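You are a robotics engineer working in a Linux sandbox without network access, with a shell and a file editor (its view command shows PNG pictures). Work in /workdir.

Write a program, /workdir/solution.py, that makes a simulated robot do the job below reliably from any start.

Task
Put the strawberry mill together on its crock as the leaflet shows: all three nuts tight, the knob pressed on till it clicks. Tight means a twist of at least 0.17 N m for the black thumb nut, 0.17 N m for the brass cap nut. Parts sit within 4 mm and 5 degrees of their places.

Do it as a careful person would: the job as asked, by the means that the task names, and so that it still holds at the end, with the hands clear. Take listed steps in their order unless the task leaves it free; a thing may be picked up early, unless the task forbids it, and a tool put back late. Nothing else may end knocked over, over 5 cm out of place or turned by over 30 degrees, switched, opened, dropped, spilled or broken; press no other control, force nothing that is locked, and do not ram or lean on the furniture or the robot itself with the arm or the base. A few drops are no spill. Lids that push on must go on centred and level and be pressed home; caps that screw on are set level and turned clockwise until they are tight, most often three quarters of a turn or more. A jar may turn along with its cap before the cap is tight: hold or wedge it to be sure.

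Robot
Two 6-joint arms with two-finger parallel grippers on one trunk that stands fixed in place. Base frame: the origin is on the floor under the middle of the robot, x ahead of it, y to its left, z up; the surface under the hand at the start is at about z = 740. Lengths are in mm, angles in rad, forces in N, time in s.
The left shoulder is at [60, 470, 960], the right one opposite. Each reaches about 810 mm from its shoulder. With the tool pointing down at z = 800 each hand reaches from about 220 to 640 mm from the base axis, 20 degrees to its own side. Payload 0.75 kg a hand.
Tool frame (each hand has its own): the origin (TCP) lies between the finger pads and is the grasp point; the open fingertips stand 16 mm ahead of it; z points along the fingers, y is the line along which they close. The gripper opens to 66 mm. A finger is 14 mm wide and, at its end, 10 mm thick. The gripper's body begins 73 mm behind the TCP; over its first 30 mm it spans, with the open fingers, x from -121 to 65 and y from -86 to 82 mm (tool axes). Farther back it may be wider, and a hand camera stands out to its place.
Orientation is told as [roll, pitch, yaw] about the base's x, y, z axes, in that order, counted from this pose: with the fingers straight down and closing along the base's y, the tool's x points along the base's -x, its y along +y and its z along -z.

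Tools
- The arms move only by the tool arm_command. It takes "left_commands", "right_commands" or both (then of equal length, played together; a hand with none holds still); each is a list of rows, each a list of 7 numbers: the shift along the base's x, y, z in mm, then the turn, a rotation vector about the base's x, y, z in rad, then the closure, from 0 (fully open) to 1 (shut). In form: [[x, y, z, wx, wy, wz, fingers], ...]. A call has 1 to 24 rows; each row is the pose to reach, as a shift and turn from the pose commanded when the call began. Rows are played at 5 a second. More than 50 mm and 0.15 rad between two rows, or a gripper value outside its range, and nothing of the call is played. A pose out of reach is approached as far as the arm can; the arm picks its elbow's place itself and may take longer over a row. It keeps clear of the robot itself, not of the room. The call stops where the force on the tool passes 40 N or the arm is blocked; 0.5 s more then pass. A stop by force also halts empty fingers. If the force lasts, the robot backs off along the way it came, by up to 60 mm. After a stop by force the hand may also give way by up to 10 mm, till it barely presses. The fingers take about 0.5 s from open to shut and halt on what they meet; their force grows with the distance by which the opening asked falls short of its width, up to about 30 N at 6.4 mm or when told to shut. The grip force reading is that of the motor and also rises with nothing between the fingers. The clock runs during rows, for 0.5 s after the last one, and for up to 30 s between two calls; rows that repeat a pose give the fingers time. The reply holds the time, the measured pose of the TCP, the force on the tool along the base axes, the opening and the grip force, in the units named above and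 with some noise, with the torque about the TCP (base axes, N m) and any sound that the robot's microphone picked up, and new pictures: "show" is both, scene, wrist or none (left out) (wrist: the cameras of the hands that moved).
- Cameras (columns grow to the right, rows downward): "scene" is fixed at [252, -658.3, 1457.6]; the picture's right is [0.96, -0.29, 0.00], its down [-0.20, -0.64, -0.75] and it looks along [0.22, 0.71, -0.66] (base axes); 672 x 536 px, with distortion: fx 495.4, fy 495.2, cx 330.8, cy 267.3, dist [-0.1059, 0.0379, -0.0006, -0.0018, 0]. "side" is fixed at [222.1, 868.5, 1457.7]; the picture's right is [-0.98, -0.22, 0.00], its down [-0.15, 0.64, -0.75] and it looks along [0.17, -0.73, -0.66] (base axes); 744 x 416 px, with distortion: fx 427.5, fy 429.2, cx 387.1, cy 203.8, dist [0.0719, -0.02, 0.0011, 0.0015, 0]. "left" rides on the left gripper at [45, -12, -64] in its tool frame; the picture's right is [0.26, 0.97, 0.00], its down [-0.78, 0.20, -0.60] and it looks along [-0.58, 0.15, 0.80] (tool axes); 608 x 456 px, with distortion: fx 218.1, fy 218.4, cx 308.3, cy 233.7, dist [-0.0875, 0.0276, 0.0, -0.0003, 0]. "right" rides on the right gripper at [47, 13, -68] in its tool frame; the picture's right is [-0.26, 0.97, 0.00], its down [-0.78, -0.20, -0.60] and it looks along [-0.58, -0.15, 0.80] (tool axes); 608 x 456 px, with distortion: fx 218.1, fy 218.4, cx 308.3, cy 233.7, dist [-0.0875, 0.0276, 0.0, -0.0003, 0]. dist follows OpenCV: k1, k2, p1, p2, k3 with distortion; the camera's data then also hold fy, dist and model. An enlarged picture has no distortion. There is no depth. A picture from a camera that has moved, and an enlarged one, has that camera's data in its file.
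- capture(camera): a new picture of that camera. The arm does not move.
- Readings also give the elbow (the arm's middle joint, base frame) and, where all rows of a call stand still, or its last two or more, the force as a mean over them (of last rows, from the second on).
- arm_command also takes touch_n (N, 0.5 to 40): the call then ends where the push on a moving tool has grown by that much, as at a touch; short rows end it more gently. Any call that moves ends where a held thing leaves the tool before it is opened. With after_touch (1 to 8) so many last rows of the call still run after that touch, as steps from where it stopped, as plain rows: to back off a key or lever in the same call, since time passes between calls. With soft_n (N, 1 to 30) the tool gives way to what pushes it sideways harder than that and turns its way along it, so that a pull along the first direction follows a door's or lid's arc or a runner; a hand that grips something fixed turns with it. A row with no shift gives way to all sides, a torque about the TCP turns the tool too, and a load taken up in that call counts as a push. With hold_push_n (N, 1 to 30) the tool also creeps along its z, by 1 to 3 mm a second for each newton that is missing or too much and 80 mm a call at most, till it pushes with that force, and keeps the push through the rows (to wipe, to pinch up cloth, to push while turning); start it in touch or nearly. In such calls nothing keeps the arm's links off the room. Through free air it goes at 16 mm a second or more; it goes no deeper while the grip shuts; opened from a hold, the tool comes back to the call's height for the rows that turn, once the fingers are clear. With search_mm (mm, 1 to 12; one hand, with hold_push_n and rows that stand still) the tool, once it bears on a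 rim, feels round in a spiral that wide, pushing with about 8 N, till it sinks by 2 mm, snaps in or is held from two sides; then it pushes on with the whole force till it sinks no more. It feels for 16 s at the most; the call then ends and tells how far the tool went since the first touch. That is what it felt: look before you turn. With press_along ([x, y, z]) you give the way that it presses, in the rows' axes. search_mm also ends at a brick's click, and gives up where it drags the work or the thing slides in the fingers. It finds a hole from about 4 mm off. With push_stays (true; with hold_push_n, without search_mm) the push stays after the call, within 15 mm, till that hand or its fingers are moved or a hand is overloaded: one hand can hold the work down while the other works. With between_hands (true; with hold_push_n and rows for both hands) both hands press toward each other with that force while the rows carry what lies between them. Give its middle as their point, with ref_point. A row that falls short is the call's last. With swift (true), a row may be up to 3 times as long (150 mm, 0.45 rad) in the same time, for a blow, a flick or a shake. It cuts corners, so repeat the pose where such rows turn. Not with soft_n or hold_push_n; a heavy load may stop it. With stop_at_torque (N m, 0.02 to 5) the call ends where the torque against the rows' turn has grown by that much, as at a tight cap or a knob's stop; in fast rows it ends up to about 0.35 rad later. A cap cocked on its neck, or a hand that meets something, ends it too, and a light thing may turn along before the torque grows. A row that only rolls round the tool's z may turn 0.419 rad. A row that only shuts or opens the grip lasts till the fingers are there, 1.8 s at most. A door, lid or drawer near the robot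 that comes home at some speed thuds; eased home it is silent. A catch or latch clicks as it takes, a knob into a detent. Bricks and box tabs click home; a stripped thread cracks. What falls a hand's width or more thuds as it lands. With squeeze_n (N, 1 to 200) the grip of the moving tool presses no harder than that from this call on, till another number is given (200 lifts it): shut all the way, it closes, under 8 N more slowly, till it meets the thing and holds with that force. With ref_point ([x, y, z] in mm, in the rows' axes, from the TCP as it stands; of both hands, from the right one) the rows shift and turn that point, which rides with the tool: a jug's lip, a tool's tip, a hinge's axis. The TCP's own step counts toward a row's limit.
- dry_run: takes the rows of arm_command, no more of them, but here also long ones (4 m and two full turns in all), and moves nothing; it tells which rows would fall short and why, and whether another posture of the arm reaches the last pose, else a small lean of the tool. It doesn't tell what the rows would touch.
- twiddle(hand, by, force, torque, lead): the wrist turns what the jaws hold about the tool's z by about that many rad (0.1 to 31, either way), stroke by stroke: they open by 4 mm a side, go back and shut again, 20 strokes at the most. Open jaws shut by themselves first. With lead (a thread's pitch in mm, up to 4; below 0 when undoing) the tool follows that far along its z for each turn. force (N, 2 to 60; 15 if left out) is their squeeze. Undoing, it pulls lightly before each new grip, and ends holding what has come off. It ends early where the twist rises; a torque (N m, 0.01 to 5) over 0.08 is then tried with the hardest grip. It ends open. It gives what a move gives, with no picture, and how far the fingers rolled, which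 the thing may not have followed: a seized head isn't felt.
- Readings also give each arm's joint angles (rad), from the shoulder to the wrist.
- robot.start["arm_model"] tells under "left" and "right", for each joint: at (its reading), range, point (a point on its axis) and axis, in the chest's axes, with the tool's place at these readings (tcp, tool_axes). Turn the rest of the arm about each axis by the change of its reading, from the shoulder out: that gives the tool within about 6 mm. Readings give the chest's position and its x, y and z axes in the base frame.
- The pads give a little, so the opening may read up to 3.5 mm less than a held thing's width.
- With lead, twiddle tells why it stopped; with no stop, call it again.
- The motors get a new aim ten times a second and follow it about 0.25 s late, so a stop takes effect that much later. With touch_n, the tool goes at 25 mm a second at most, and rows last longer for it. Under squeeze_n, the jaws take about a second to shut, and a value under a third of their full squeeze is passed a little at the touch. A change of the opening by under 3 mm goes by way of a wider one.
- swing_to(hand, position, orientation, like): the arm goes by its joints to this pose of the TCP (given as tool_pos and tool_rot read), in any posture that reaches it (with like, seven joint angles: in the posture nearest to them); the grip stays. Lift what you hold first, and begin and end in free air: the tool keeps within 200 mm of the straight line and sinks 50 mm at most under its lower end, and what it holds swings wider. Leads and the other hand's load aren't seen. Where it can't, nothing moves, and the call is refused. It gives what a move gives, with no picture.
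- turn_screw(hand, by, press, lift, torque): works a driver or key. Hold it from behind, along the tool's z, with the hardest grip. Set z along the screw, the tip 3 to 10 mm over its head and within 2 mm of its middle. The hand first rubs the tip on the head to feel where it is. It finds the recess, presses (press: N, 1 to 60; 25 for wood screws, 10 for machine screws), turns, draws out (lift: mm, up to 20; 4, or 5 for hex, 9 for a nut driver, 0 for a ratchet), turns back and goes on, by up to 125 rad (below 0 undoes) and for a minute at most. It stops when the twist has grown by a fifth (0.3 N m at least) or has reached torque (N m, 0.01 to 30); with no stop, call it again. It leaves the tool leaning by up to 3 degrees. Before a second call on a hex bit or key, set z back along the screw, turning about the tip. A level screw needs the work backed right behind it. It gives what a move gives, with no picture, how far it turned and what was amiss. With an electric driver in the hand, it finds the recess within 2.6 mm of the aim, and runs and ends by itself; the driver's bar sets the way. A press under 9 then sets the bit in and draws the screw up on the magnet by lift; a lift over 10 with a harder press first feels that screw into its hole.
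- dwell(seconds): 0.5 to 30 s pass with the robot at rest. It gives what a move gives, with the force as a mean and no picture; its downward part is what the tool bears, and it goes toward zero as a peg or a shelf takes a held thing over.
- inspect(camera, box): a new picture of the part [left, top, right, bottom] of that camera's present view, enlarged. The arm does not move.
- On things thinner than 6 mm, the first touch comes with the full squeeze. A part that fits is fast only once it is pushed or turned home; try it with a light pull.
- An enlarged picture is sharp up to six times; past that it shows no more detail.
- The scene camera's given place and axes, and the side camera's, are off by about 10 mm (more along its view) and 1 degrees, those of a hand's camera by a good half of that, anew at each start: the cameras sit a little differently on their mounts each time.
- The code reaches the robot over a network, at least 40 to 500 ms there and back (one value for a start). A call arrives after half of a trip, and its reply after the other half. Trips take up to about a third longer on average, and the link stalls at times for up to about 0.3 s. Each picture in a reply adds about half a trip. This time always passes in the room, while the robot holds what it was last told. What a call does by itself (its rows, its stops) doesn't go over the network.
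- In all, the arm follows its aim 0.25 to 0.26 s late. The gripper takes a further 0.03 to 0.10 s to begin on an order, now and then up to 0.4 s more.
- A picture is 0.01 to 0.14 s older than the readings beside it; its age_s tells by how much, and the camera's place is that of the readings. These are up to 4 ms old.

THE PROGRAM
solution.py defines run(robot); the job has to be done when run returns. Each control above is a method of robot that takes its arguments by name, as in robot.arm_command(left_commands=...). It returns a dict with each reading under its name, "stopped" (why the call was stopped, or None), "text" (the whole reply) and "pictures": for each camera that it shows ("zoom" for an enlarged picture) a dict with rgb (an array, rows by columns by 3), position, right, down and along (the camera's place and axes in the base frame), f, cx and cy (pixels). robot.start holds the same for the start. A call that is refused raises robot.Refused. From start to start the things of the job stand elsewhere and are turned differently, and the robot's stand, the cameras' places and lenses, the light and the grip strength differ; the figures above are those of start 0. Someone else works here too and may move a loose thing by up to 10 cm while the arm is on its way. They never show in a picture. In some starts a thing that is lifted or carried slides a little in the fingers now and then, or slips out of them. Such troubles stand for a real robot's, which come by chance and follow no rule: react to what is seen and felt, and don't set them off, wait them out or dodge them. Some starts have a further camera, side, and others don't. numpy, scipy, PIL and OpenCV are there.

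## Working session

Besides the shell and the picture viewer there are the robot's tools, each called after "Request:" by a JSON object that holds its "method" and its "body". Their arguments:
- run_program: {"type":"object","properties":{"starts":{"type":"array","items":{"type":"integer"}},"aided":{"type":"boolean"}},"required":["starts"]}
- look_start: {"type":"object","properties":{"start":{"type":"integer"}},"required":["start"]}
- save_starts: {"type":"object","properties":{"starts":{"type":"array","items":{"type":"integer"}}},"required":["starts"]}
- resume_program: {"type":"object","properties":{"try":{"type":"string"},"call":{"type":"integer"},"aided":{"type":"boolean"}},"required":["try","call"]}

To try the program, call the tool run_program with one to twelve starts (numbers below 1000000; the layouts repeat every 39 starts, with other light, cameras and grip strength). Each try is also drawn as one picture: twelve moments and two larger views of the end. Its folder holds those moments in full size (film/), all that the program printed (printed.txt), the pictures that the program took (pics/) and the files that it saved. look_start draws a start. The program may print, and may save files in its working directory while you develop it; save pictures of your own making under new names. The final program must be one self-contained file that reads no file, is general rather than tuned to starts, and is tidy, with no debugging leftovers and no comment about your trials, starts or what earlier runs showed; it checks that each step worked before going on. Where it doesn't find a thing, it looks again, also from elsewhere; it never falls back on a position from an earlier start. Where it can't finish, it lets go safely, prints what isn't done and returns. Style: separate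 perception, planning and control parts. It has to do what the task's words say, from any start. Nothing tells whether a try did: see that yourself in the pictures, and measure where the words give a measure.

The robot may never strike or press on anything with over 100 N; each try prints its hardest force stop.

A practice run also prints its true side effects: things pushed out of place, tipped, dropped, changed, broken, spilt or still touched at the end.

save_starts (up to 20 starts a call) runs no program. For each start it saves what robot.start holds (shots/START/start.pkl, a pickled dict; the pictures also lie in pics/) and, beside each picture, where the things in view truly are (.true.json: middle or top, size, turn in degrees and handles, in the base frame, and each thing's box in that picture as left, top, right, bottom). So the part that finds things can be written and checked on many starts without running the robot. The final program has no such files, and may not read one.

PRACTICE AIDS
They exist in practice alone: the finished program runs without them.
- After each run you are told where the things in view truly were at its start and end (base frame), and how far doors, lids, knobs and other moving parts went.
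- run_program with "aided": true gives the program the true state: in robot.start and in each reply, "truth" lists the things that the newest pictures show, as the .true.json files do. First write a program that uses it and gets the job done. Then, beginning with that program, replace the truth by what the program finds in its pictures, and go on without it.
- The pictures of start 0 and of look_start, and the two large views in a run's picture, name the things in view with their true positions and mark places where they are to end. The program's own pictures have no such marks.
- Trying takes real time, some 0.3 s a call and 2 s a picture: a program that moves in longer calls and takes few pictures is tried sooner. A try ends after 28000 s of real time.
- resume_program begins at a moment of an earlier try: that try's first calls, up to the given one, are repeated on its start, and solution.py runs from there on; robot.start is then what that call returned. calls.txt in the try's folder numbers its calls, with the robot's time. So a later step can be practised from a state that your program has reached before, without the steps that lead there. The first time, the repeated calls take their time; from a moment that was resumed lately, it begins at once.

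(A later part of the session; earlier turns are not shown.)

```bash
cd /workdir; ls -la . src dev; wc -l src/*.py; cat src/00_head.py src/10_shape.py src/15_parts.py
```

```text
.:
total 84
drwxr-xr-x 10 agent agent  4096 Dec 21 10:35 .
drwxr-xr-x 22 root  root   4096 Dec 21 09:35 ..
drwxr-xr-x  2 agent agent  4096 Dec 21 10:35 __pycache__
drwxr-xr-x  2 agent agent  4096 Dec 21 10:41 dev
drwxr-xr-x  2 agent agent  4096 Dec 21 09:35 pics
drwxr-xr-x 20 agent agent  4096 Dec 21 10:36 runs
drwxr-xr-x 30 agent agent  4096 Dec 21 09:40 shots
-rw-r--r--  1 agent agent 44375 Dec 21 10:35 solution.py
drwxr-xr-x  2 agent agent  4096 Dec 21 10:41 src
drwxr-xr-x  3 agent agent  4096 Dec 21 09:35 start0
drwxr-xr-x  2 agent agent  4096 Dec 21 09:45 view

dev:
total 304
drwxr-xr-x  2 agent agent   4096 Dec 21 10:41 .
drwxr-xr-x 10 agent agent   4096 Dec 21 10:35 ..
-rwxr-xr-x  1 agent agent    140 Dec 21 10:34 build.sh
-rw-r--r--  1 agent agent   1341 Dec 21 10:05 c1.py
-rw-r--r--  1 agent agent   2319 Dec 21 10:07 c2.py
-rw-r--r--  1 agent agent 159143 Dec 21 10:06 cal.pkl
-rw-r--r--  1 agent agent    857 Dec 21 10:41 cal0.pkl
-rw-r--r--  1 agent agent    857 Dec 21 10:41 cal10.pkl
-rw-r--r--  1 agent agent    575 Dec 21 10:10 f1.py
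-rw-r--r--  1 agent agent   1728 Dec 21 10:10 f2.py
-rw-r--r--  1 agent agent    736 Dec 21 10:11 f3.py
-rw-r--r--  1 agent agent   2605 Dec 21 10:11 f4.py
-rw-r--r--  1 agent agent   3442 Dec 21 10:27 f5.py
-rw-r--r--  1 agent agent    871 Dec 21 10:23 fr1.py
-rw-r--r--  1 agent agent   1388 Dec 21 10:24 fr2.py
-rw-r--r--  1 agent agent    924 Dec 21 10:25 fr3.py
-rw-r--r--  1 agent agent   1413 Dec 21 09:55 g1.py
-rw-r--r--  1 agent agent   2294 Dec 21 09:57 g2.py
-rw-r--r--  1 agent agent   3931 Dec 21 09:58 g3.py
-rw-r--r--  1 agent agent   1349 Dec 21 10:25 g4.py
-rw-r--r--  1 agent agent   4107 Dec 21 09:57 geo.py
-rw-r--r--  1 agent agent    965 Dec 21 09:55 hop.pkl
-rw-r--r--  1 agent agent    741 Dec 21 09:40 lay.py
-rw-r--r--  1 agent agent   2509 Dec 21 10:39 lib.py
-rw-r--r--  1 agent agent    630 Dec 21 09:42 mont.py
-rw-r--r--  1 agent agent   1607 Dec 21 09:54 ortho.py
-rw-r--r--  1 agent agent   1466 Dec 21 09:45 plan.py
-rw-r--r--  1 agent agent    758 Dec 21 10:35 rec.py
-rw-r--r--  1 agent agent    498 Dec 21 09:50 showlog.py
-rw-r--r--  1 agent agent   1730 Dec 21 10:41 t1.py
-rw-r--r--  1 agent agent    278 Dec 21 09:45 truth.py
-rw-r--r--  1 agent agent   1749 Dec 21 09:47 x1.py
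-rw-r--r--  1 agent agent   2103 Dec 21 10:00 x2.py
-rw-r--r--  1 agent agent   5011 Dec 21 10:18 x3_full.py
-rw-r--r--  1 agent agent   2205 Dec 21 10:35 x4.py
-rw-r--r--  1 agent agent   2676 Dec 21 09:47 xlib.py

src:
total 68
drwxr-xr-x  2 agent agent  4096 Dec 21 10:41 .
drwxr-xr-x 10 agent agent  4096 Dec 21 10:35 ..
-rw-r--r--  1 agent agent  3038 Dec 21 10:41 00_head.py
-rw-r--r--  1 agent agent  8087 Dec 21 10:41 10_shape.py
-rw-r--r--  1 agent agent  4965 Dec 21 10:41 15_parts.py
-rw-r--r--  1 agent agent 16331 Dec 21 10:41 20_fit.py
-rw-r--r--  1 agent agent  5789 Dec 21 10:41 40_kinematics.py
-rw-r--r--  1 agent agent  4672 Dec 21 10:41 42_calibrate.py
-rw-r--r--  1 agent agent  7113 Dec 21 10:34 45_arm.py
  118 src/00_head.py
  171 src/10_shape.py
  136 src/15_parts.py
  320 src/20_fit.py
  117 src/40_kinematics.py
   91 src/42_calibrate.py
  152 src/45_arm.py
 1105 total
"""Assemble the strawberry mill on its crock.

The file has five parts: geometry, the parts' shapes, perception, control and
planning, followed by the job itself.  Lengths are in mm, angles in rad.  A pose
is a 4 x 4 matrix; a part's frame has its origin in the middle of its underside
and z up.
"""
import copy
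import itertools

import cv2
import numpy as np
from scipy import ndimage
from scipy.spatial import ConvexHull, cKDTree
from scipy.spatial.transform import Rotation

# =============================================================================
# Geometry
# =============================================================================

DEG = np.pi / 180
UP = np.array([0.0, 0.0, 1.0])
FINGERS_DOWN = np.diag([-1.0, 1.0, -1.0])


def unit(v):
    v = np.asarray(v, float)
    return v / np.maximum(np.linalg.norm(v, axis=-1, keepdims=True), 1e-9)


def norm(v):
    return float(np.linalg.norm(v))


def wrap(angle, period=2 * np.pi):
    return (angle + period / 2) % period - period / 2


def turn(vector):
    """Rotation matrix of a rotation vector."""
    return cv2.Rodrigues(np.asarray(vector, float))[0]


def turn_of(matrix):
    """Rotation vector of a rotation matrix."""
    return Rotation.from_matrix(matrix[:3, :3]).as_rotvec()


def about_z(angle):
    return turn([0, 0, angle])


def turn_between(a, b):
    """The smallest rotation that takes direction a to direction b."""
    a, b = unit(a), unit(b)
    axis = np.cross(a, b)
    return turn(unit(axis) * np.arctan2(norm(axis), a @ b))


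def pose(position=(0, 0, 0), rotation=None):
    result = np.eye(4)
    result[:3, 3] = position
    if rotation is not None:
        result[:3, :3] = rotation
    return result


def standing(x, y, z, yaw=0.0):
    return pose((x, y, z), about_z(yaw))


def inverse(frame):
    return pose(-frame[:3, :3].T @ frame[:3, 3], frame[:3, :3].T)


def carry(frame, points):
    """Points given in a frame, expressed in that frame's parent."""
    return np.asarray(points, float) @ frame[:3, :3].T + frame[:3, 3]


def shifted(frame, by):
    return pose(frame[:3, 3] + by, frame[:3, :3])


def turned_about(frame, point, rotation):
    return pose(point + rotation @ (frame[:3, 3] - point), rotation @ frame[:3, :3])


def move_about(centre, vector):
    """The move made of a shift and a turn about centre."""
    rotation = turn(vector[3:])
    return pose(centre + vector[:3] - rotation @ centre, rotation)


def difference(frame, goal, centre):
    """The shift and the turn about centre that take a frame to its goal."""
    move = goal @ inverse(frame)
    return np.r_[carry(move, centre) - centre, turn_of(move)]


def yaw_of(frame):
    return float(np.arctan2(frame[1, 0], frame[0, 0]))


def tilt_of(frame):
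    return float(np.arccos(np.clip(frame[2, 2], -1, 1)))


def heading(angle):
    return np.array([np.cos(angle), np.sin(angle), 0.0])


def bearing(vector):
    return float(np.arctan2(vector[1], vector[0]))


def skew(v):
    return np.array([[0, -v[2], v[1]], [v[2], 0, -v[0]], [-v[1], v[0], 0]])


# =============================================================================
# The parts' shapes
# =============================================================================

# A cue tells how the colour changes from a face across its edge, as a direction
# in (brightness, red over blue, red over green).  Its negative suits a hole.
CUES = np.array([(0, 0, 0), (0, 1, 0), (0, 0, -1), (0, -1, 0), (1, 0, 0), (-1, 0, 0)], float)
PLAIN, COOL, RED, WARM, DARK, BRIGHT = range(6)
SKIN = 0.3


def cue_vectors(cues):
    cues = np.asarray(cues).astype(int)
    return CUES[np.abs(cues)] * np.sign(cues)[..., None]


class Shape:
    """A rigid body as the cameras see it: edges, round walls and solid matter.

    An edge sample is a row of point, tangent, weight and cue; outlines run anticlockwise.
    """

    def __init__(self, spacing, period=0.0):
        self.spacing = spacing
        self.period = period    # the turn after which it looks the same; 0 if it is round
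        self.edges = np.zeros((0, 8))
        self.walls = []
        self.solids = []
        self._grid = None

    @property
    def middle(self):
        return np.r_[np.mean([self.edges[:, 0].min(), self.edges[:, 0].max()]).round(), 0, self.edges[:, 2].mean()]

    def _line(self, a, b, weight, cue, least=1):
        count = max(least, round(norm(b - a) / self.spacing))
        along = (np.arange(count)[:, None] + 0.5) / count
        return np.c_[a + along * (b - a), np.tile([*unit(b - a), weight, cue], (count, 1))]

    def ring(self, radius, z, cue=PLAIN, weight=1.0, at=(0, 0), skip=None):
        """A level circular edge; skip(x, y) marks stretches where there is none."""
        count = max(20, int(2 * np.pi * round(radius) / self.spacing))
        a = (np.arange(count) + 0.5) * 2 * np.pi / count
        x, y, one = at[0] + radius * np.cos(a), at[1] + radius * np.sin(a), np.ones(count)
        rows = np.c_[x, y, z * one, -np.sin(a), np.cos(a), 0 * one, weight * one, cue * one]
        self.edges = np.vstack([self.edges, rows if skip is None else rows[~skip(x, y)]])

    def path(self, corners, cue=PLAIN, weight=1.0):
        """Straight edges through the given corners."""
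        corners = np.asarray(corners, float)
        self.edges = np.vstack([self.edges] + [self._line(a, b, weight, cue) for a, b in zip(corners, corners[1:])])

    def outline(self, corners, z, cue=PLAIN, weight=1.0, closed=True):
        self.path([(x, y, z) for x, y in list(corners) + list(corners[:closed])], cue, weight)

    def wall(self, r0, z0, r1, z1, cue=PLAIN, weight=1.0, at=(0, 0)):
        """A round wall, whose outline depends on the viewpoint."""
        self.walls.append((np.array(at, float), r0, z0, r1, z1, weight, cue))

    def lathe(self, profile, at=(0, 0)):
        """Solid matter: a polygon of (radius, z) turned about an upright axis."""
        profile = np.array(profile, float)
        reach = profile[:, 0].max()
        low = (at[0] - reach, at[1] - reach, profile[:, 1].min())
        high = (at[0] + reach, at[1] + reach, profile[:, 1].max())
        mirrored = np.where(profile[:, :1] == 0, profile - (2, 0), profile)
        self.solids.append((low, high, lambda x, y, z: within(mirrored, np.hypot(x - at[0], y - at[1]), z)))

    def rod(self, radius, z0, z1, at=(0, 0)):
        self.lathe([(0, z0), (radius, z0), (radius, z1), (0, z1)], at)

    def prism(self, corners, z0, z1, holes=()):
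        """Solid matter: a polygon raised from z0 to z1, less round holes (x, y, radius)."""
        corners = np.array(corners, float)

        def inside(x, y, z):
            solid = within(corners, x, y) & (z > z0 + SKIN) & (z < z1 - SKIN)
            for hx, hy, radius in holes:
                solid &= np.hypot(x - hx, y - hy) > radius + SKIN
            return solid
        self.solids.append(((*corners.min(0), z0), (*corners.max(0), z1), inside))

    def hull(self, corners):
        """Solid matter: the convex hull of some corners."""
        corners = np.array(corners, float)
        faces = ConvexHull(corners).equations

        def inside(x, y, z):
            return np.all([a * x + b * y + c * z + d < -SKIN for a, b, c, d in faces], axis=0)
        self.solids.append((corners.min(0), corners.max(0), inside))

    def pin(self, radius, z0, z1, chamfer, weight=1.0, at=(0, 0)):
        """An upright round pin with a chamfered end."""
        self.wall(radius, z0, radius, z1 - chamfer, PLAIN, weight, at)
        self.ring(radius, z1 - chamfer, PLAIN, weight * 0.6, at)
        self.ring(radius - chamfer, z1, PLAIN, weight * 0.6, at)
        self.rod(radius, z0, z1 - chamfer / 2, at)

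    def edges_from(self, eye):
        """All edge samples, with the outlines of round walls as seen from eye."""
        rows = [self.edges]
        for at, r0, z0, r1, z1, weight, cue in self.walls:
            away = eye[:2] - at
            cosine = (r0 + (r1 - r0) * (eye[2] - z0) / (z1 - z0)) / max(norm(away), 1e-6)
            for side in (1, -1) if abs(cosine) < 0.9 else ():
                out = heading(bearing(away) + side * np.arccos(cosine))
                rows.append(self._line((*at, z0) + r0 * out, (*at, z1) + r1 * out, weight, cue * side, 3))
        return np.vstack(rows)

    def grid(self):
        """The solid matter as (lowest corner, cell size, boolean cells)."""
        if self._grid is None:
            low = np.min([s[0] for s in self.solids], axis=0) - 2
            high = np.max([s[1] for s in self.solids], axis=0) + 2
            cell = 0.5 if np.prod(high - low) < 6e5 else 1.0
            axes = [np.arange(a, b, cell) + cell / 2 for a, b in zip(low, high)]
            cells = np.zeros([len(a) for a in axes], bool)
            for a, b, inside in self.solids:
                span = [slice(*np.searchsorted(axis, (u, v))) for axis, u, v in zip(axes, a, b)]
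                cells[tuple(span)] |= inside(*np.meshgrid(*[x[s] for x, s in zip(axes, span)], indexing='ij'))
            self._grid = low, cell, cells
        return self._grid

    def contains(self, points):
        low, cell, cells = self.grid()
        index = np.clip(((points - low) / cell).astype(int), 0, np.array(cells.shape) - 1)
        return cells[index[..., 0], index[..., 1], index[..., 2]]

    def hides(self, points, eye):
        """Which of the points this body hides from eye (all in its own frame)."""
        low, cell, cells = self.grid()
        high = low + cell * np.array(cells.shape)
        ray = unit(eye - points)
        ray[np.abs(ray) < 1e-6] = 1e-6
        a, b = (low - points) / ray, (high - points) / ray
        enter = np.maximum(np.minimum(a, b).max(1), 1.2)
        leave = np.minimum(np.maximum(a, b).min(1), np.linalg.norm(eye - points, axis=1))
        crossing = np.flatnonzero(leave > enter)
        hidden = np.zeros(len(points), bool)
        if len(crossing):
            enter, leave = enter[crossing, None], leave[crossing, None]
            steps = enter + (leave - enter) * np.linspace(0, 1, int((leave - enter).max() / cell / 1.3) + 2)
            hidden[crossing] = self.contains(points[crossing, None] + steps[..., None] * ray[crossing, None]).any(1)
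        return hidden


def within(polygon, x, y):
    """Which points lie inside a polygon by more than the skin's depth."""
    scale = 10
    low = polygon.min(0) - 1
    size = ((polygon.max(0) + 1 - low) * scale).astype(int)
    mask = np.zeros(size[::-1], np.uint8)
    cv2.fillPoly(mask, [np.round((polygon - low) * scale).astype(np.int32)], 1)
    deep = cv2.distanceTransform(mask, cv2.DIST_L2, 3) > SKIN * scale
    column = np.clip(((x - low[0]) * scale).astype(int), 0, size[0] - 1)
    row = np.clip(((y - low[1]) * scale).astype(int), 0, size[1] - 1)
    return deep[row, column]


def rectangle(x0, x1, y0, y1):
    return [(x0, y0), (x1, y0), (x1, y1), (x0, y1)]


def arc(radius, start, end, count, at=(0, 0)):
    return [(at[0] + radius * np.cos(a), at[1] + radius * np.sin(a)) for a in np.linspace(start, end, count)]


def hexagon(across_flats, phase=0.0):
    return arc(across_flats / np.sqrt(3), phase, phase + 300 * DEG, 6)


def crock_shape():
    s = Shape(1.5, np.pi)
    s.ring(69, 102.5, COOL, skip=lambda x, y: abs(y) < 22)
    s.ring(62.8, 102.5, -BRIGHT)
    s.wall(69, 8, 69, 100, weight=0.5)
    s.lathe([(0, 0), (63, 0), (69, 6), (69, 102.5), (65.7, 104), (62.8, 102.5), (62.8, 6), (0, 6)])
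    for k in (1, -1):
        s.outline([(k * 68, -k * 20.4), (k * 101.7, -k * 20.4), (k * 101.7, k * 20.4), (k * 68, k * 20.4)],
                  103, COOL, closed=False)
        s.prism(rectangle(k * 64, k * 101.7, -20.4, 20.4), 92, 103)
        for j in (1, -1):
            s.prism(rectangle(k * 76, k * 100, j * 14.5, j * 19.6), 102, 110)
    return s


def hopper_shape():
    s = Shape(1.5, np.pi)
    s.ring(68, 49, COOL, skip=lambda x, y: abs(y) < 15)
    s.ring(57.7, 49, -COOL)
    s.ring(46.65, 2.9, COOL)
    s.ring(36.8, 2.9, -COOL)
    s.ring(68, 45.2, weight=0.3, skip=lambda x, y: abs(y) < 15)
    s.lathe([(36.8, 0), (48.7, 0), (60.5, 45.2), (68, 45.2), (68, 49), (57.7, 49), (46.65, 2.9), (36.8, 2.9)])
    for k in (1, -1):
        s.outline([(k * 66.5, -k * 13.3), (k * 99.8, -k * 13.3), (k * 99.8, k * 13.3), (k * 66.5, k * 13.3)],
                  48.6, COOL, closed=False)
        s.prism(rectangle(k * 63, k * 99.8, -13.3, 13.3), 45.2, 48.6)
        s.pin(2.9, 48.6, 62.8, 0.9, at=(k * STUD_X, 0))
    return s


def sieve_shape():
    s = Shape(0.8)
    s.ring(44, 3, COOL)
    s.ring(44, 0, weight=0.3)
    s.rod(44, 0, 3)
    s.pin(5.5, 3, 21, 2.0)
    return s


def paddle_shape():
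    s = Shape(0.7, np.pi)
    s.ring(10.3, 24)
    s.wall(10.3, 6, 10.3, 24, weight=0.5)
    s.rod(10.3, 0, 24)
    s.wall(6, 24, 6, 52)
    s.ring(6, 52, weight=0.5)
    s.rod(6, 0, 52)
    corners = hexagon(9.6, -30 * DEG)
    s.outline(corners, 60)
    s.prism(corners, 51, 60)
    for x, y in corners:
        s.path([(x, y, 52), (x, y, 60)])
    s.pin(2.85, 60, 67, 0.8)
    for start in (0, np.pi):
        rim = np.c_[arc(42, start, start + 120.5 * DEG, 13), np.linspace(3, 19, 13)]
        hub = rim * (0.25, 0.25, 1)
        s.path([hub[0], *rim, hub[-1]], DARK)
        for k in range(0, 12, 2):
            patch = np.vstack([rim[k:k + 3], hub[k:k + 3]])
            s.hull(np.vstack([patch - (0, 0, 0.5), patch - (0, 0, 3)]))
    return s


def bar_shape():
    s = Shape(1.0, np.pi)
    corners = rectangle(-100, 100, -13, 13)
    holes = [(0, 0, 6.3), (STUD_X, 0, 3.5), (-STUD_X, 0, 3.5)]
    s.outline(corners, 6, RED)
    s.outline(corners, 0, RED, 0.5)
    for x, y, radius in holes:
        s.ring(radius, 6, -RED, at=(x, y))
    s.prism(corners, 0, 6, holes)
    return s


def nut_shape():
    s = Shape(0.5)
    s.ring(12.1, 14, COOL)
    s.ring(3.3, 14, DARK)
    s.wall(12.5, 3, 12.5, 13.5, DARK)
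    s.ring(12.5, 3, DARK, 0.5)
    s.lathe([(0, 0), (8, 0), (8, 3), (12.5, 3), (12.5, 14), (0, 14)])
    return s


def drum_shape(radius, height, cue):
    """A plain upright cylinder with a chamfered top."""
    s = Shape(0.5)
    s.ring(radius - 1.2, height)
    s.ring(radius, height - 1.2, cue, 0.6)
    s.wall(radius, 0.5, radius, height - 1.2, cue)
    s.ring(radius, 0.5, cue, 0.5)
    s.lathe([(0, 0), (radius, 0), (radius, height - 1.2), (radius - 1.2, height), (0, height)])
    return s


def crank_shape():
    """The origin lies in the hexagon hole, and x points to the pin."""
    s = Shape(0.6, 2 * np.pi)
    half = arc(7.9, 0, 88.6 * DEG, 5, (56.3, 1.1)) + arc(5.1, 88.6 * DEG, np.pi, 5, (-5.75, 5.4))
    corners = half + [(x, -y) for x, y in half[::-1]]
    s.outline(corners, 7.6, COOL)
    s.outline(corners, 0, weight=0.3)
    s.outline(hexagon(10.05, 30 * DEG), 7.6, -COOL)
    s.prism(corners, 0, 7.6, [(0, 0, 5.2)])
    s.pin(3.9, 7.6, 26, 1.4, at=(CRANK_ARM, 0))
    return s


def finger_shape(side):
    """One finger of the shut gripper, in the tool's frame; side is the sign of its y."""
    front, rear, outer = (8.35, 0, 16), (-1.55, 0, 16), (8.35, 1.6, 16)
    front_root, rear_root, outer_root = (18.3, 5.3, -35), (-22.4, 5.75, -45), (18.7, 23.9, -35)
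    mirror = np.array([1, side, 1.0])
    s = Shape(0.8)
    s.path(np.array([front, rear]) * mirror, weight=3)
    for a, b, share in ((rear, rear_root, 0.7), (outer, outer_root, 0.6)):
        s.path(np.array([a, a + share * np.subtract(b, a)]) * mirror)
    s.hull(np.array([front, rear, outer, (-1.55, 1.6, 16), front_root, rear_root, outer_root, (-22.4, 26, -45),
                     (21, 7, -44), (21, 26, -44), (18, 7, -60), (18, 26, -60), (-22, 7, -60), (-22, 26, -60)]) * mirror)
    return s


STUD_X = 86.2
CRANK_ARM = 54.3
SHAPES = dict(crock=crock_shape(), hopper=hopper_shape(), sieve=sieve_shape(), paddle=paddle_shape(),
              bar=bar_shape(), nut=nut_shape(), crank=crank_shape(),
              cap=drum_shape(11.5, 17, WARM), knob=drum_shape(11, 34, RED))
FINGERS = {side: finger_shape(side) for side in (1, -1)}


def fingers_at(tool, gap):
    return [Body(shape, tool @ pose((0, side * gap / 2, 0))) for side, shape in FINGERS.items()]
```

```bash
cd /workdir; cat src/20_fit.py
```

```text
# =============================================================================
# Perception
# =============================================================================

class Picture:
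    """One camera picture, with the pose at which the camera is taken to be."""

    def __init__(self, data, frame=None):
        self.rgb = np.asarray(data['rgb'])
        self.height, self.width = self.rgb.shape[:2]
        self.focal = np.array([data['f'], data.get('fy', data['f'])], float)
        self.centre = np.array([data['cx'], data['cy']], float)
        self.distortion = np.array(data['dist'], float) if 'dist' in data else None
        axes = np.column_stack([data['right'], data['down'], data['along']])
        self.told = pose(data['position'], Rotation.from_matrix(axes).as_matrix())
        self.frame = self.told if frame is None else frame
        self._tones = {}

    @property
    def eye(self):
        return self.frame[:3, 3]

    def project(self, points):
        """Pixels of points; those behind the camera land far outside the picture."""
        local = (np.asarray(points, float) - self.eye) @ self.frame[:3, :3]
        depth = local[..., 2]
        x, y = local[..., 0] / np.maximum(depth, 1e-3), local[..., 1] / np.maximum(depth, 1e-3)
        if self.distortion is not None:
            k1, k2, p1, p2 = self.distortion[:4]
            r2 = np.minimum(x * x + y * y, 4.0)
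            gain = 1 + k1 * r2 + k2 * r2 * r2
            x, y = (x * gain + 2 * p1 * x * y + p2 * (r2 + 2 * x * x),
                    y * gain + p1 * (r2 + 2 * y * y) + 2 * p2 * x * y)
        pixels = np.stack([x, y], -1) * self.focal + self.centre
        return np.where(depth[..., None] > 1, np.clip(pixels, -1e4, 1e4), -1e4)

    def rays(self, pixels):
        flat = (np.asarray(pixels, float).reshape(-1, 1, 2) - self.centre) / self.focal
        if self.distortion is not None:
            flat = cv2.undistortPointsIter(flat, np.eye(3), self.distortion, None, None,
                                           (cv2.TERM_CRITERIA_COUNT, 30, 0))
        flat = flat.reshape(-1, 2)
        return unit(np.c_[flat, np.ones(len(flat))] @ self.frame[:3, :3].T)

    def shows(self, pixels, margin=2):
        return ((pixels >= margin) & (pixels <= (self.width - 1 - margin, self.height - 1 - margin))).all(-1)

    def pixels_per_mm(self, point):
        return self.focal[0] / max((point - self.eye) @ self.frame[:3, 2], 20.0)

    def tones(self, blur):
        """Brightness and two colour contrasts, on a scale that is fair to dark things."""
        if blur not in self._tones:
            r, g, b = cv2.split(np.log(cv2.GaussianBlur(self.rgb.astype(np.float32), (0, 0), blur) + 30))
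            self._tones[blur] = cv2.merge([(r + g + b) / 3, 0.9 * (r - b), 0.9 * (r - g)])
        return self._tones[blur]

    def sample(self, image, pixels):
        pixels = pixels.astype(np.float32)
        return cv2.remap(image, pixels[..., 0], pixels[..., 1], cv2.INTER_LINEAR, borderMode=cv2.BORDER_REPLICATE)


class Body:
    """A shape at a pose."""

    def __init__(self, shape, frame):
        self.shape, self.frame = shape, frame

    def hides(self, points, eye):
        back = inverse(self.frame)
        return self.shape.hides(carry(back, points), carry(back, eye))


def visible_edges(picture, bodies, blockers=(), limit=500):
    """Samples of the bodies' edges that the picture should show."""
    found = []
    for body in bodies:
        rows = body.shape.edges_from(carry(inverse(body.frame), picture.eye))
        found.append(np.c_[carry(body.frame, rows[:, :3]), rows[:, 3:6] @ body.frame[:3, :3].T, rows[:, 6:]])
    found = np.vstack(found)
    found = found[picture.shows(picture.project(found[:, :3]), 3)]
    found = found[np.abs(np.sum(unit(found[:, :3] - picture.eye) * found[:, 3:6], 1)) < 0.97]
    found = thinned(found, 2 * limit)
    for body in [*blockers, *bodies]:
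        found = found[~body.hides(found[:, :3], picture.eye)]
    return thinned(found, limit)


def thinned(rows, limit):
    return rows if len(rows) <= limit else rows[np.linspace(0, len(rows) - 1, limit).astype(int)]


def pixel_normals(picture, edges):
    pixels = picture.project(edges[:, :3])
    along = unit(picture.project(edges[:, :3] + 0.1 * edges[:, 3:6]) - pixels)
    return pixels, np.c_[-along[:, 1], along[:, 0]]


EDGE_HALF = 0.035


def agreement(change, cues):
    """1 where a change of colour goes the cue's way, 0 where it goes against it."""
    return np.clip(0.6 + np.sum(change * cues, -1) / 0.06, 0, 1) + 0.3 * ~np.any(cues, axis=-1)


def edges_across(picture, pixels, normals, cues, reach, blur, most=6):
    """Edges met along each normal: their offsets in pixels and their clearness from 0 to 1."""
    step = max(0.5, blur / 2)
    count = int(reach / step) + 3
    offsets = np.arange(-count, count + 1) * step
    line = pixels[:, None] + offsets[None, :, None] * normals[:, None]
    aside = np.c_[normals[:, 1], -normals[:, 0]][:, None] * 1.6 * blur
    left, middle, right = (picture.sample(picture.tones(blur), line + k * aside) for k in (-1, 0, 1))
    change = np.gradient((left + middle + right) / 3, step, axis=1) * blur * 2.5
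    slope = np.linalg.norm(change, axis=2)
    askew = np.linalg.norm(right - left, axis=2) / 3.2 * 2.5
    a, b, c = slope[:, :-2], slope[:, 1:-1], slope[:, 2:]
    strength = np.maximum(b - 1.5 * askew[:, 1:-1], 0)
    clearness = strength ** 2 / (strength ** 2 + EDGE_HALF ** 2) * (0.7 + 0.3 * strength / (strength + 0.2))
    clearness *= agreement(change[:, 1:-1], cue_vectors(cues)[:, None])
    clearness *= (b >= a) & (b > c) & picture.shows(line[:, 1:-1], 1)
    place = offsets[1:-1] + step * 0.5 * (a - c) / np.minimum(a - 2 * b + c, -1e-9) * (clearness > 0)
    best = np.argsort(-clearness, axis=1)[:, :most]
    return np.take_along_axis(place, best, 1), np.take_along_axis(clearness, best, 1)


class EdgeEvidence:
    """The edges found in one picture near the predicted edges of some bodies."""

    def __init__(self, picture, bodies, blockers, centre, reach_mm, limit):
        edges = visible_edges(picture, bodies, blockers, limit)
        self.points, self.weights, self.count = edges[:, :3], edges[:, 6], len(edges)
        if self.count < 8:
            return
        depth = np.maximum((self.points - picture.eye) @ picture.frame[:3, 2], 20)
        self.scale = picture.focal[0] / depth
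        reach = float(np.clip(reach_mm * np.median(self.scale), 3, 60))
        blur = 0.8 if reach < 9 else 1.3 if reach < 22 else 2.2
        pixels, normals = pixel_normals(picture, edges)
        self.offsets, self.clearness = edges_across(picture, pixels, normals, edges[:, 7], reach, blur)
        gradient = np.column_stack([np.sum((picture.project(self.points + 0.05 * axis) - pixels) * normals, 1) / 0.05
                                    for axis in np.eye(3)])
        self.jacobian = np.c_[gradient, np.cross(self.points - centre, gradient)]

    def pull(self, move, spread_mm):
        """For a trial move: each sample's miss in pixels, its support and its spread in pixels."""
        spread = np.maximum(spread_mm * self.scale, 0.7)
        miss = self.offsets - (self.jacobian @ move)[:, None]
        near = self.clearness * np.exp(-0.5 * (miss / spread[:, None]) ** 2)
        total = near.sum(1)
        return (near * miss).sum(1) / (total + 1e-9), near.max(1), spread


class Fit:
    """The outcome of fitting: the move that was found and how well the edges agree."""

    def __init__(self, move, score, count, information, centre):
        self.move, self.score, self.count = move, score, count
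        self.information, self.centre = information, centre


def refine(views, bodies, centre, prior, reach, finest=0.15, limit=400, start=None):
    """Move the bodies together till their edges lie on the pictures' edges.

    views holds (picture, blocking bodies); prior is the 6 x 6 information matrix
    of the move, a shift and a turn about centre.
    """
    total = np.zeros(6) if start is None else np.array(start, float)
    reaches = [reach]
    while reaches[-1] > 5 * finest:
        reaches.append(reaches[-1] / 2.2)
    score, count, information = 0.0, 0, prior
    for reach in reaches + reaches[-1:]:
        move = move_about(centre, total)
        moved = [Body(b.shape, move @ b.frame) for b in bodies]
        evidence = [EdgeEvidence(p, moved, blockers, centre + total[:3], reach, limit) for p, blockers in views]
        evidence = [e for e in evidence if e.count >= 8]
        if not evidence:
            return Fit(move, 0.0, 0, 0 * prior, centre)
        step = np.zeros(6)
        for spread in np.geomspace(reach / 2, max(reach / 4.5, finest), 7):
            information, push = prior.copy(), -prior @ (total + step)
            for e in evidence:
                miss, support, pixels = e.pull(step, spread)
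                weight = e.weights * support / (support + 0.15) / pixels ** 2 * min(1.0, 80 / e.count)
                information += e.jacobian.T @ (e.jacobian * weight[:, None])
                push += e.jacobian.T @ (weight * miss)
            step += np.linalg.solve(information, push)
        total = np.r_[total[:3] + step[:3], turn_of(turn(step[3:]) @ turn(total[3:]))]
        count = sum(e.count for e in evidence)
        score = (sum(e.weights @ e.pull(step, 1.5 * finest)[1] for e in evidence)
                 / sum(e.weights.sum() for e in evidence))
    return Fit(move_about(centre, total), float(score), count, information - prior, centre + total[:3])


def loosely(shift, tilt, yaw=None, axis=UP):
    """Information matrix for a move of about this shift, tilt of the axis and turn about it."""
    along = np.outer(axis, axis)
    information = np.zeros((6, 6))
    information[:3, :3] = np.diag(np.ones(3) / np.square(shift))
    information[3:, 3:] = (np.eye(3) - along) / tilt ** 2 + along / (yaw or tilt) ** 2
    return information


class EdgeMaps:
    """How well each pixel of a shrunk picture suits an edge of a given cue and direction."""

    def __init__(self, picture, shrink, span):
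        tones = picture.tones(0.8)
        if shrink > 1:
            tones = cv2.resize(tones, None, fx=1 / shrink, fy=1 / shrink, interpolation=cv2.INTER_AREA)
        self.gx, self.gy = (cv2.Sobel(tones, cv2.CV_32F, *order) / 4 for order in ((1, 0), (0, 1)))
        xx, yy, xy = (self.gx * self.gx).sum(2), (self.gy * self.gy).sum(2), (self.gx * self.gy).sum(2)
        energy = np.hypot(xx - yy, 2 * xy)
        self.angle = 0.5 * np.arctan2(2 * xy, xx - yy)
        self.clearness = energy / (energy + (2.2 * EDGE_HALF) ** 2)
        self.span, self.made = span, {}

    def windows(self, cue, direction):
        """Indexed by row and column, the square of the map around that pixel."""
        key = (abs(cue), (direction + 8 * (cue < 0)) % (16 if cue else 8))
        if key not in self.made:
            angle = key[1] * np.pi / 8
            match = self.clearness * np.exp(-0.5 * (wrap(self.angle - angle, np.pi) / (14 * DEG)) ** 2)
            match = match * agreement(self.gx * np.cos(angle) + self.gy * np.sin(angle), CUES[key[0]])
            wide = cv2.dilate(match.astype(np.float32), np.ones((3, 3), np.uint8))
            wide = cv2.GaussianBlur(wide, (0, 0), 1.0) - cv2.blur(wide, (21, 21)) * 0.5
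            self.made[key] = np.lib.stride_tricks.sliding_window_view(
                np.pad(wide, (self.span, self.span + 2)), (2 * self.span + 1,) * 2)
        return self.made[key]


def spaced(limit, step, period=None):
    """Values from -limit to limit, or right round if that covers the period."""
    if period and 2 * limit >= period:
        count = int(np.ceil(period / step))
        return wrap(np.arange(count) * period / count, period)
    count = int(limit / step + 0.6)
    return np.arange(-count, count + 1) * step


class Doubt:
    """How far a thing may be from where it is expected: across and along the view, tilted and turned."""

    def __init__(self, shift, depth=3.0, tilt=0.4 * DEG, yaw=3 * DEG):
        self.shift, self.depth, self.tilt, self.yaw = shift, depth, tilt, yaw


def trial_moves(picture, bodies, blockers, centre, doubt, size, grain):
    """The turns and depths worth trying, each with the edges that would then be seen."""
    axis, sight = bodies[0].frame[:3, 2], centre - picture.eye
    step = 2.5 * grain / size
    tilts = [(a, b, 0) for a, b in itertools.product(spaced(doubt.tilt, 2 * step), repeat=2)
             if np.hypot(a, b) < doubt.tilt + step]
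    shown, edges = None, None
    for yaw in spaced(doubt.yaw, step, bodies[0].shape.period) if bodies[0].shape.period else [0]:
        if shown is None or abs(yaw - shown) > 12 * DEG:
            shown, move = yaw, move_about(centre, np.r_[0, 0, 0, axis * yaw])
            edges = visible_edges(picture, [Body(b.shape, move @ b.frame) for b in bodies], blockers, 140)
        for tilt, depth in itertools.product(tilts, spaced(doubt.depth, step * norm(sight))):
            lean = move_about(centre, np.r_[unit(sight) * depth, bodies[0].frame[:3, :3] @ tilt])
            rest = lean @ move_about(centre, np.r_[0, 0, 0, axis * (yaw - shown)])
            if len(edges) >= 12:
                yield rest @ move, np.c_[carry(rest, edges[:, :3]), edges[:, 3:6] @ rest[:3, :3].T, edges[:, 6:]]


def search(picture, trials, centre, reach, grain, keep):
    """Slide each trial's edges across the picture; give the moves that match best."""
    shrink = max(1, int(grain * picture.pixels_per_mm(centre)))
    span = int(np.ceil(reach * picture.pixels_per_mm(centre) / shrink))
    maps = EdgeMaps(picture, shrink, span)
    middle, found = picture.project(centre), []
    for move, edges in trials:
        pixels, normals = pixel_normals(picture, edges)
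        directions = np.round(np.arctan2(normals[:, 1], normals[:, 0]) / (np.pi / 8)).astype(int)
        scores = np.zeros((2 * span + 1,) * 2, np.float32)
        for k in np.flatnonzero(picture.shows(pixels)):
            column, row = ((pixels[k] + 0.5) / shrink).astype(int)
            scores += np.float32(edges[k, 6]) * maps.windows(int(edges[k, 7]), directions[k])[row, column]
        scores /= edges[:, 6].sum()
        peaks = np.argwhere(scores == cv2.dilate(scores, np.ones((5, 5), np.uint8)))
        found += [(scores[v, u], u, v, move) for v, u in peaks[np.argsort(-scores[tuple(peaks.T)])[:2]]]
    moves = []
    for _, u, v, move in sorted(found, key=lambda f: -f[0])[:keep]:
        ray = picture.rays(middle + shrink * np.array([u - span, v - span]))[0]
        moves.append(turned_about(move, picture.eye, turn_between(centre - picture.eye, ray)))
    return moves


def locate(picture, bodies, blockers, doubt, keep=4):
    """Find some bodies, as one rigid whole, near where they are expected."""
    points = np.vstack([carry(b.frame, b.shape.edges[:, :3]) for b in bodies])
    shown = points[picture.shows(picture.project(points))]
    axis = bodies[0].frame[:3, 2]
    centre = carry(bodies[0].frame, bodies[0].shape.middle)
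    if doubt.yaw < 10 * DEG and bodies[0].shape.period and len(shown):
        centre = shown.mean(0)
    best = Fit(np.eye(4), 0.0, 0, np.zeros((6, 6)), centre)
    if len(shown) < 12 or not picture.shows(picture.project(centre), -picture.width):
        return best
    size = np.sqrt(np.mean(np.sum((shown - centre) ** 2, 1))) * 1.2
    pixel = 1 / picture.pixels_per_mm(centre)
    grain = max(np.clip(size / 45, 0.4, 1.6), pixel, doubt.shift / 40)
    prior = loosely(max(doubt.shift, doubt.depth), doubt.tilt / 2, doubt.yaw / 2, axis)
    trials = trial_moves(picture, bodies, blockers, centre, doubt, size, grain)
    for move in search(picture, trials, centre, doubt.shift, grain, keep):
        start = np.r_[carry(move, centre) - centre, turn_of(move)]
        if doubt.yaw > 10 * DEG or doubt.tilt > 10 * DEG:
            lead = move_about(centre, np.r_[0, 0, 0, start[3:] if doubt.tilt > 10 * DEG else axis * (start[3:] @ axis)])
            start = difference(lead, move, centre)
        else:
            lead = np.eye(4)
        fit = refine([(picture, blockers)], [Body(b.shape, lead @ b.frame) for b in bodies], centre, prior,
                     2.5 * grain, max(0.12, 0.4 * pixel), start=start)
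        fit.move = fit.move @ lead
        best = max(best, fit, key=lambda f: f.score)
    return best
```

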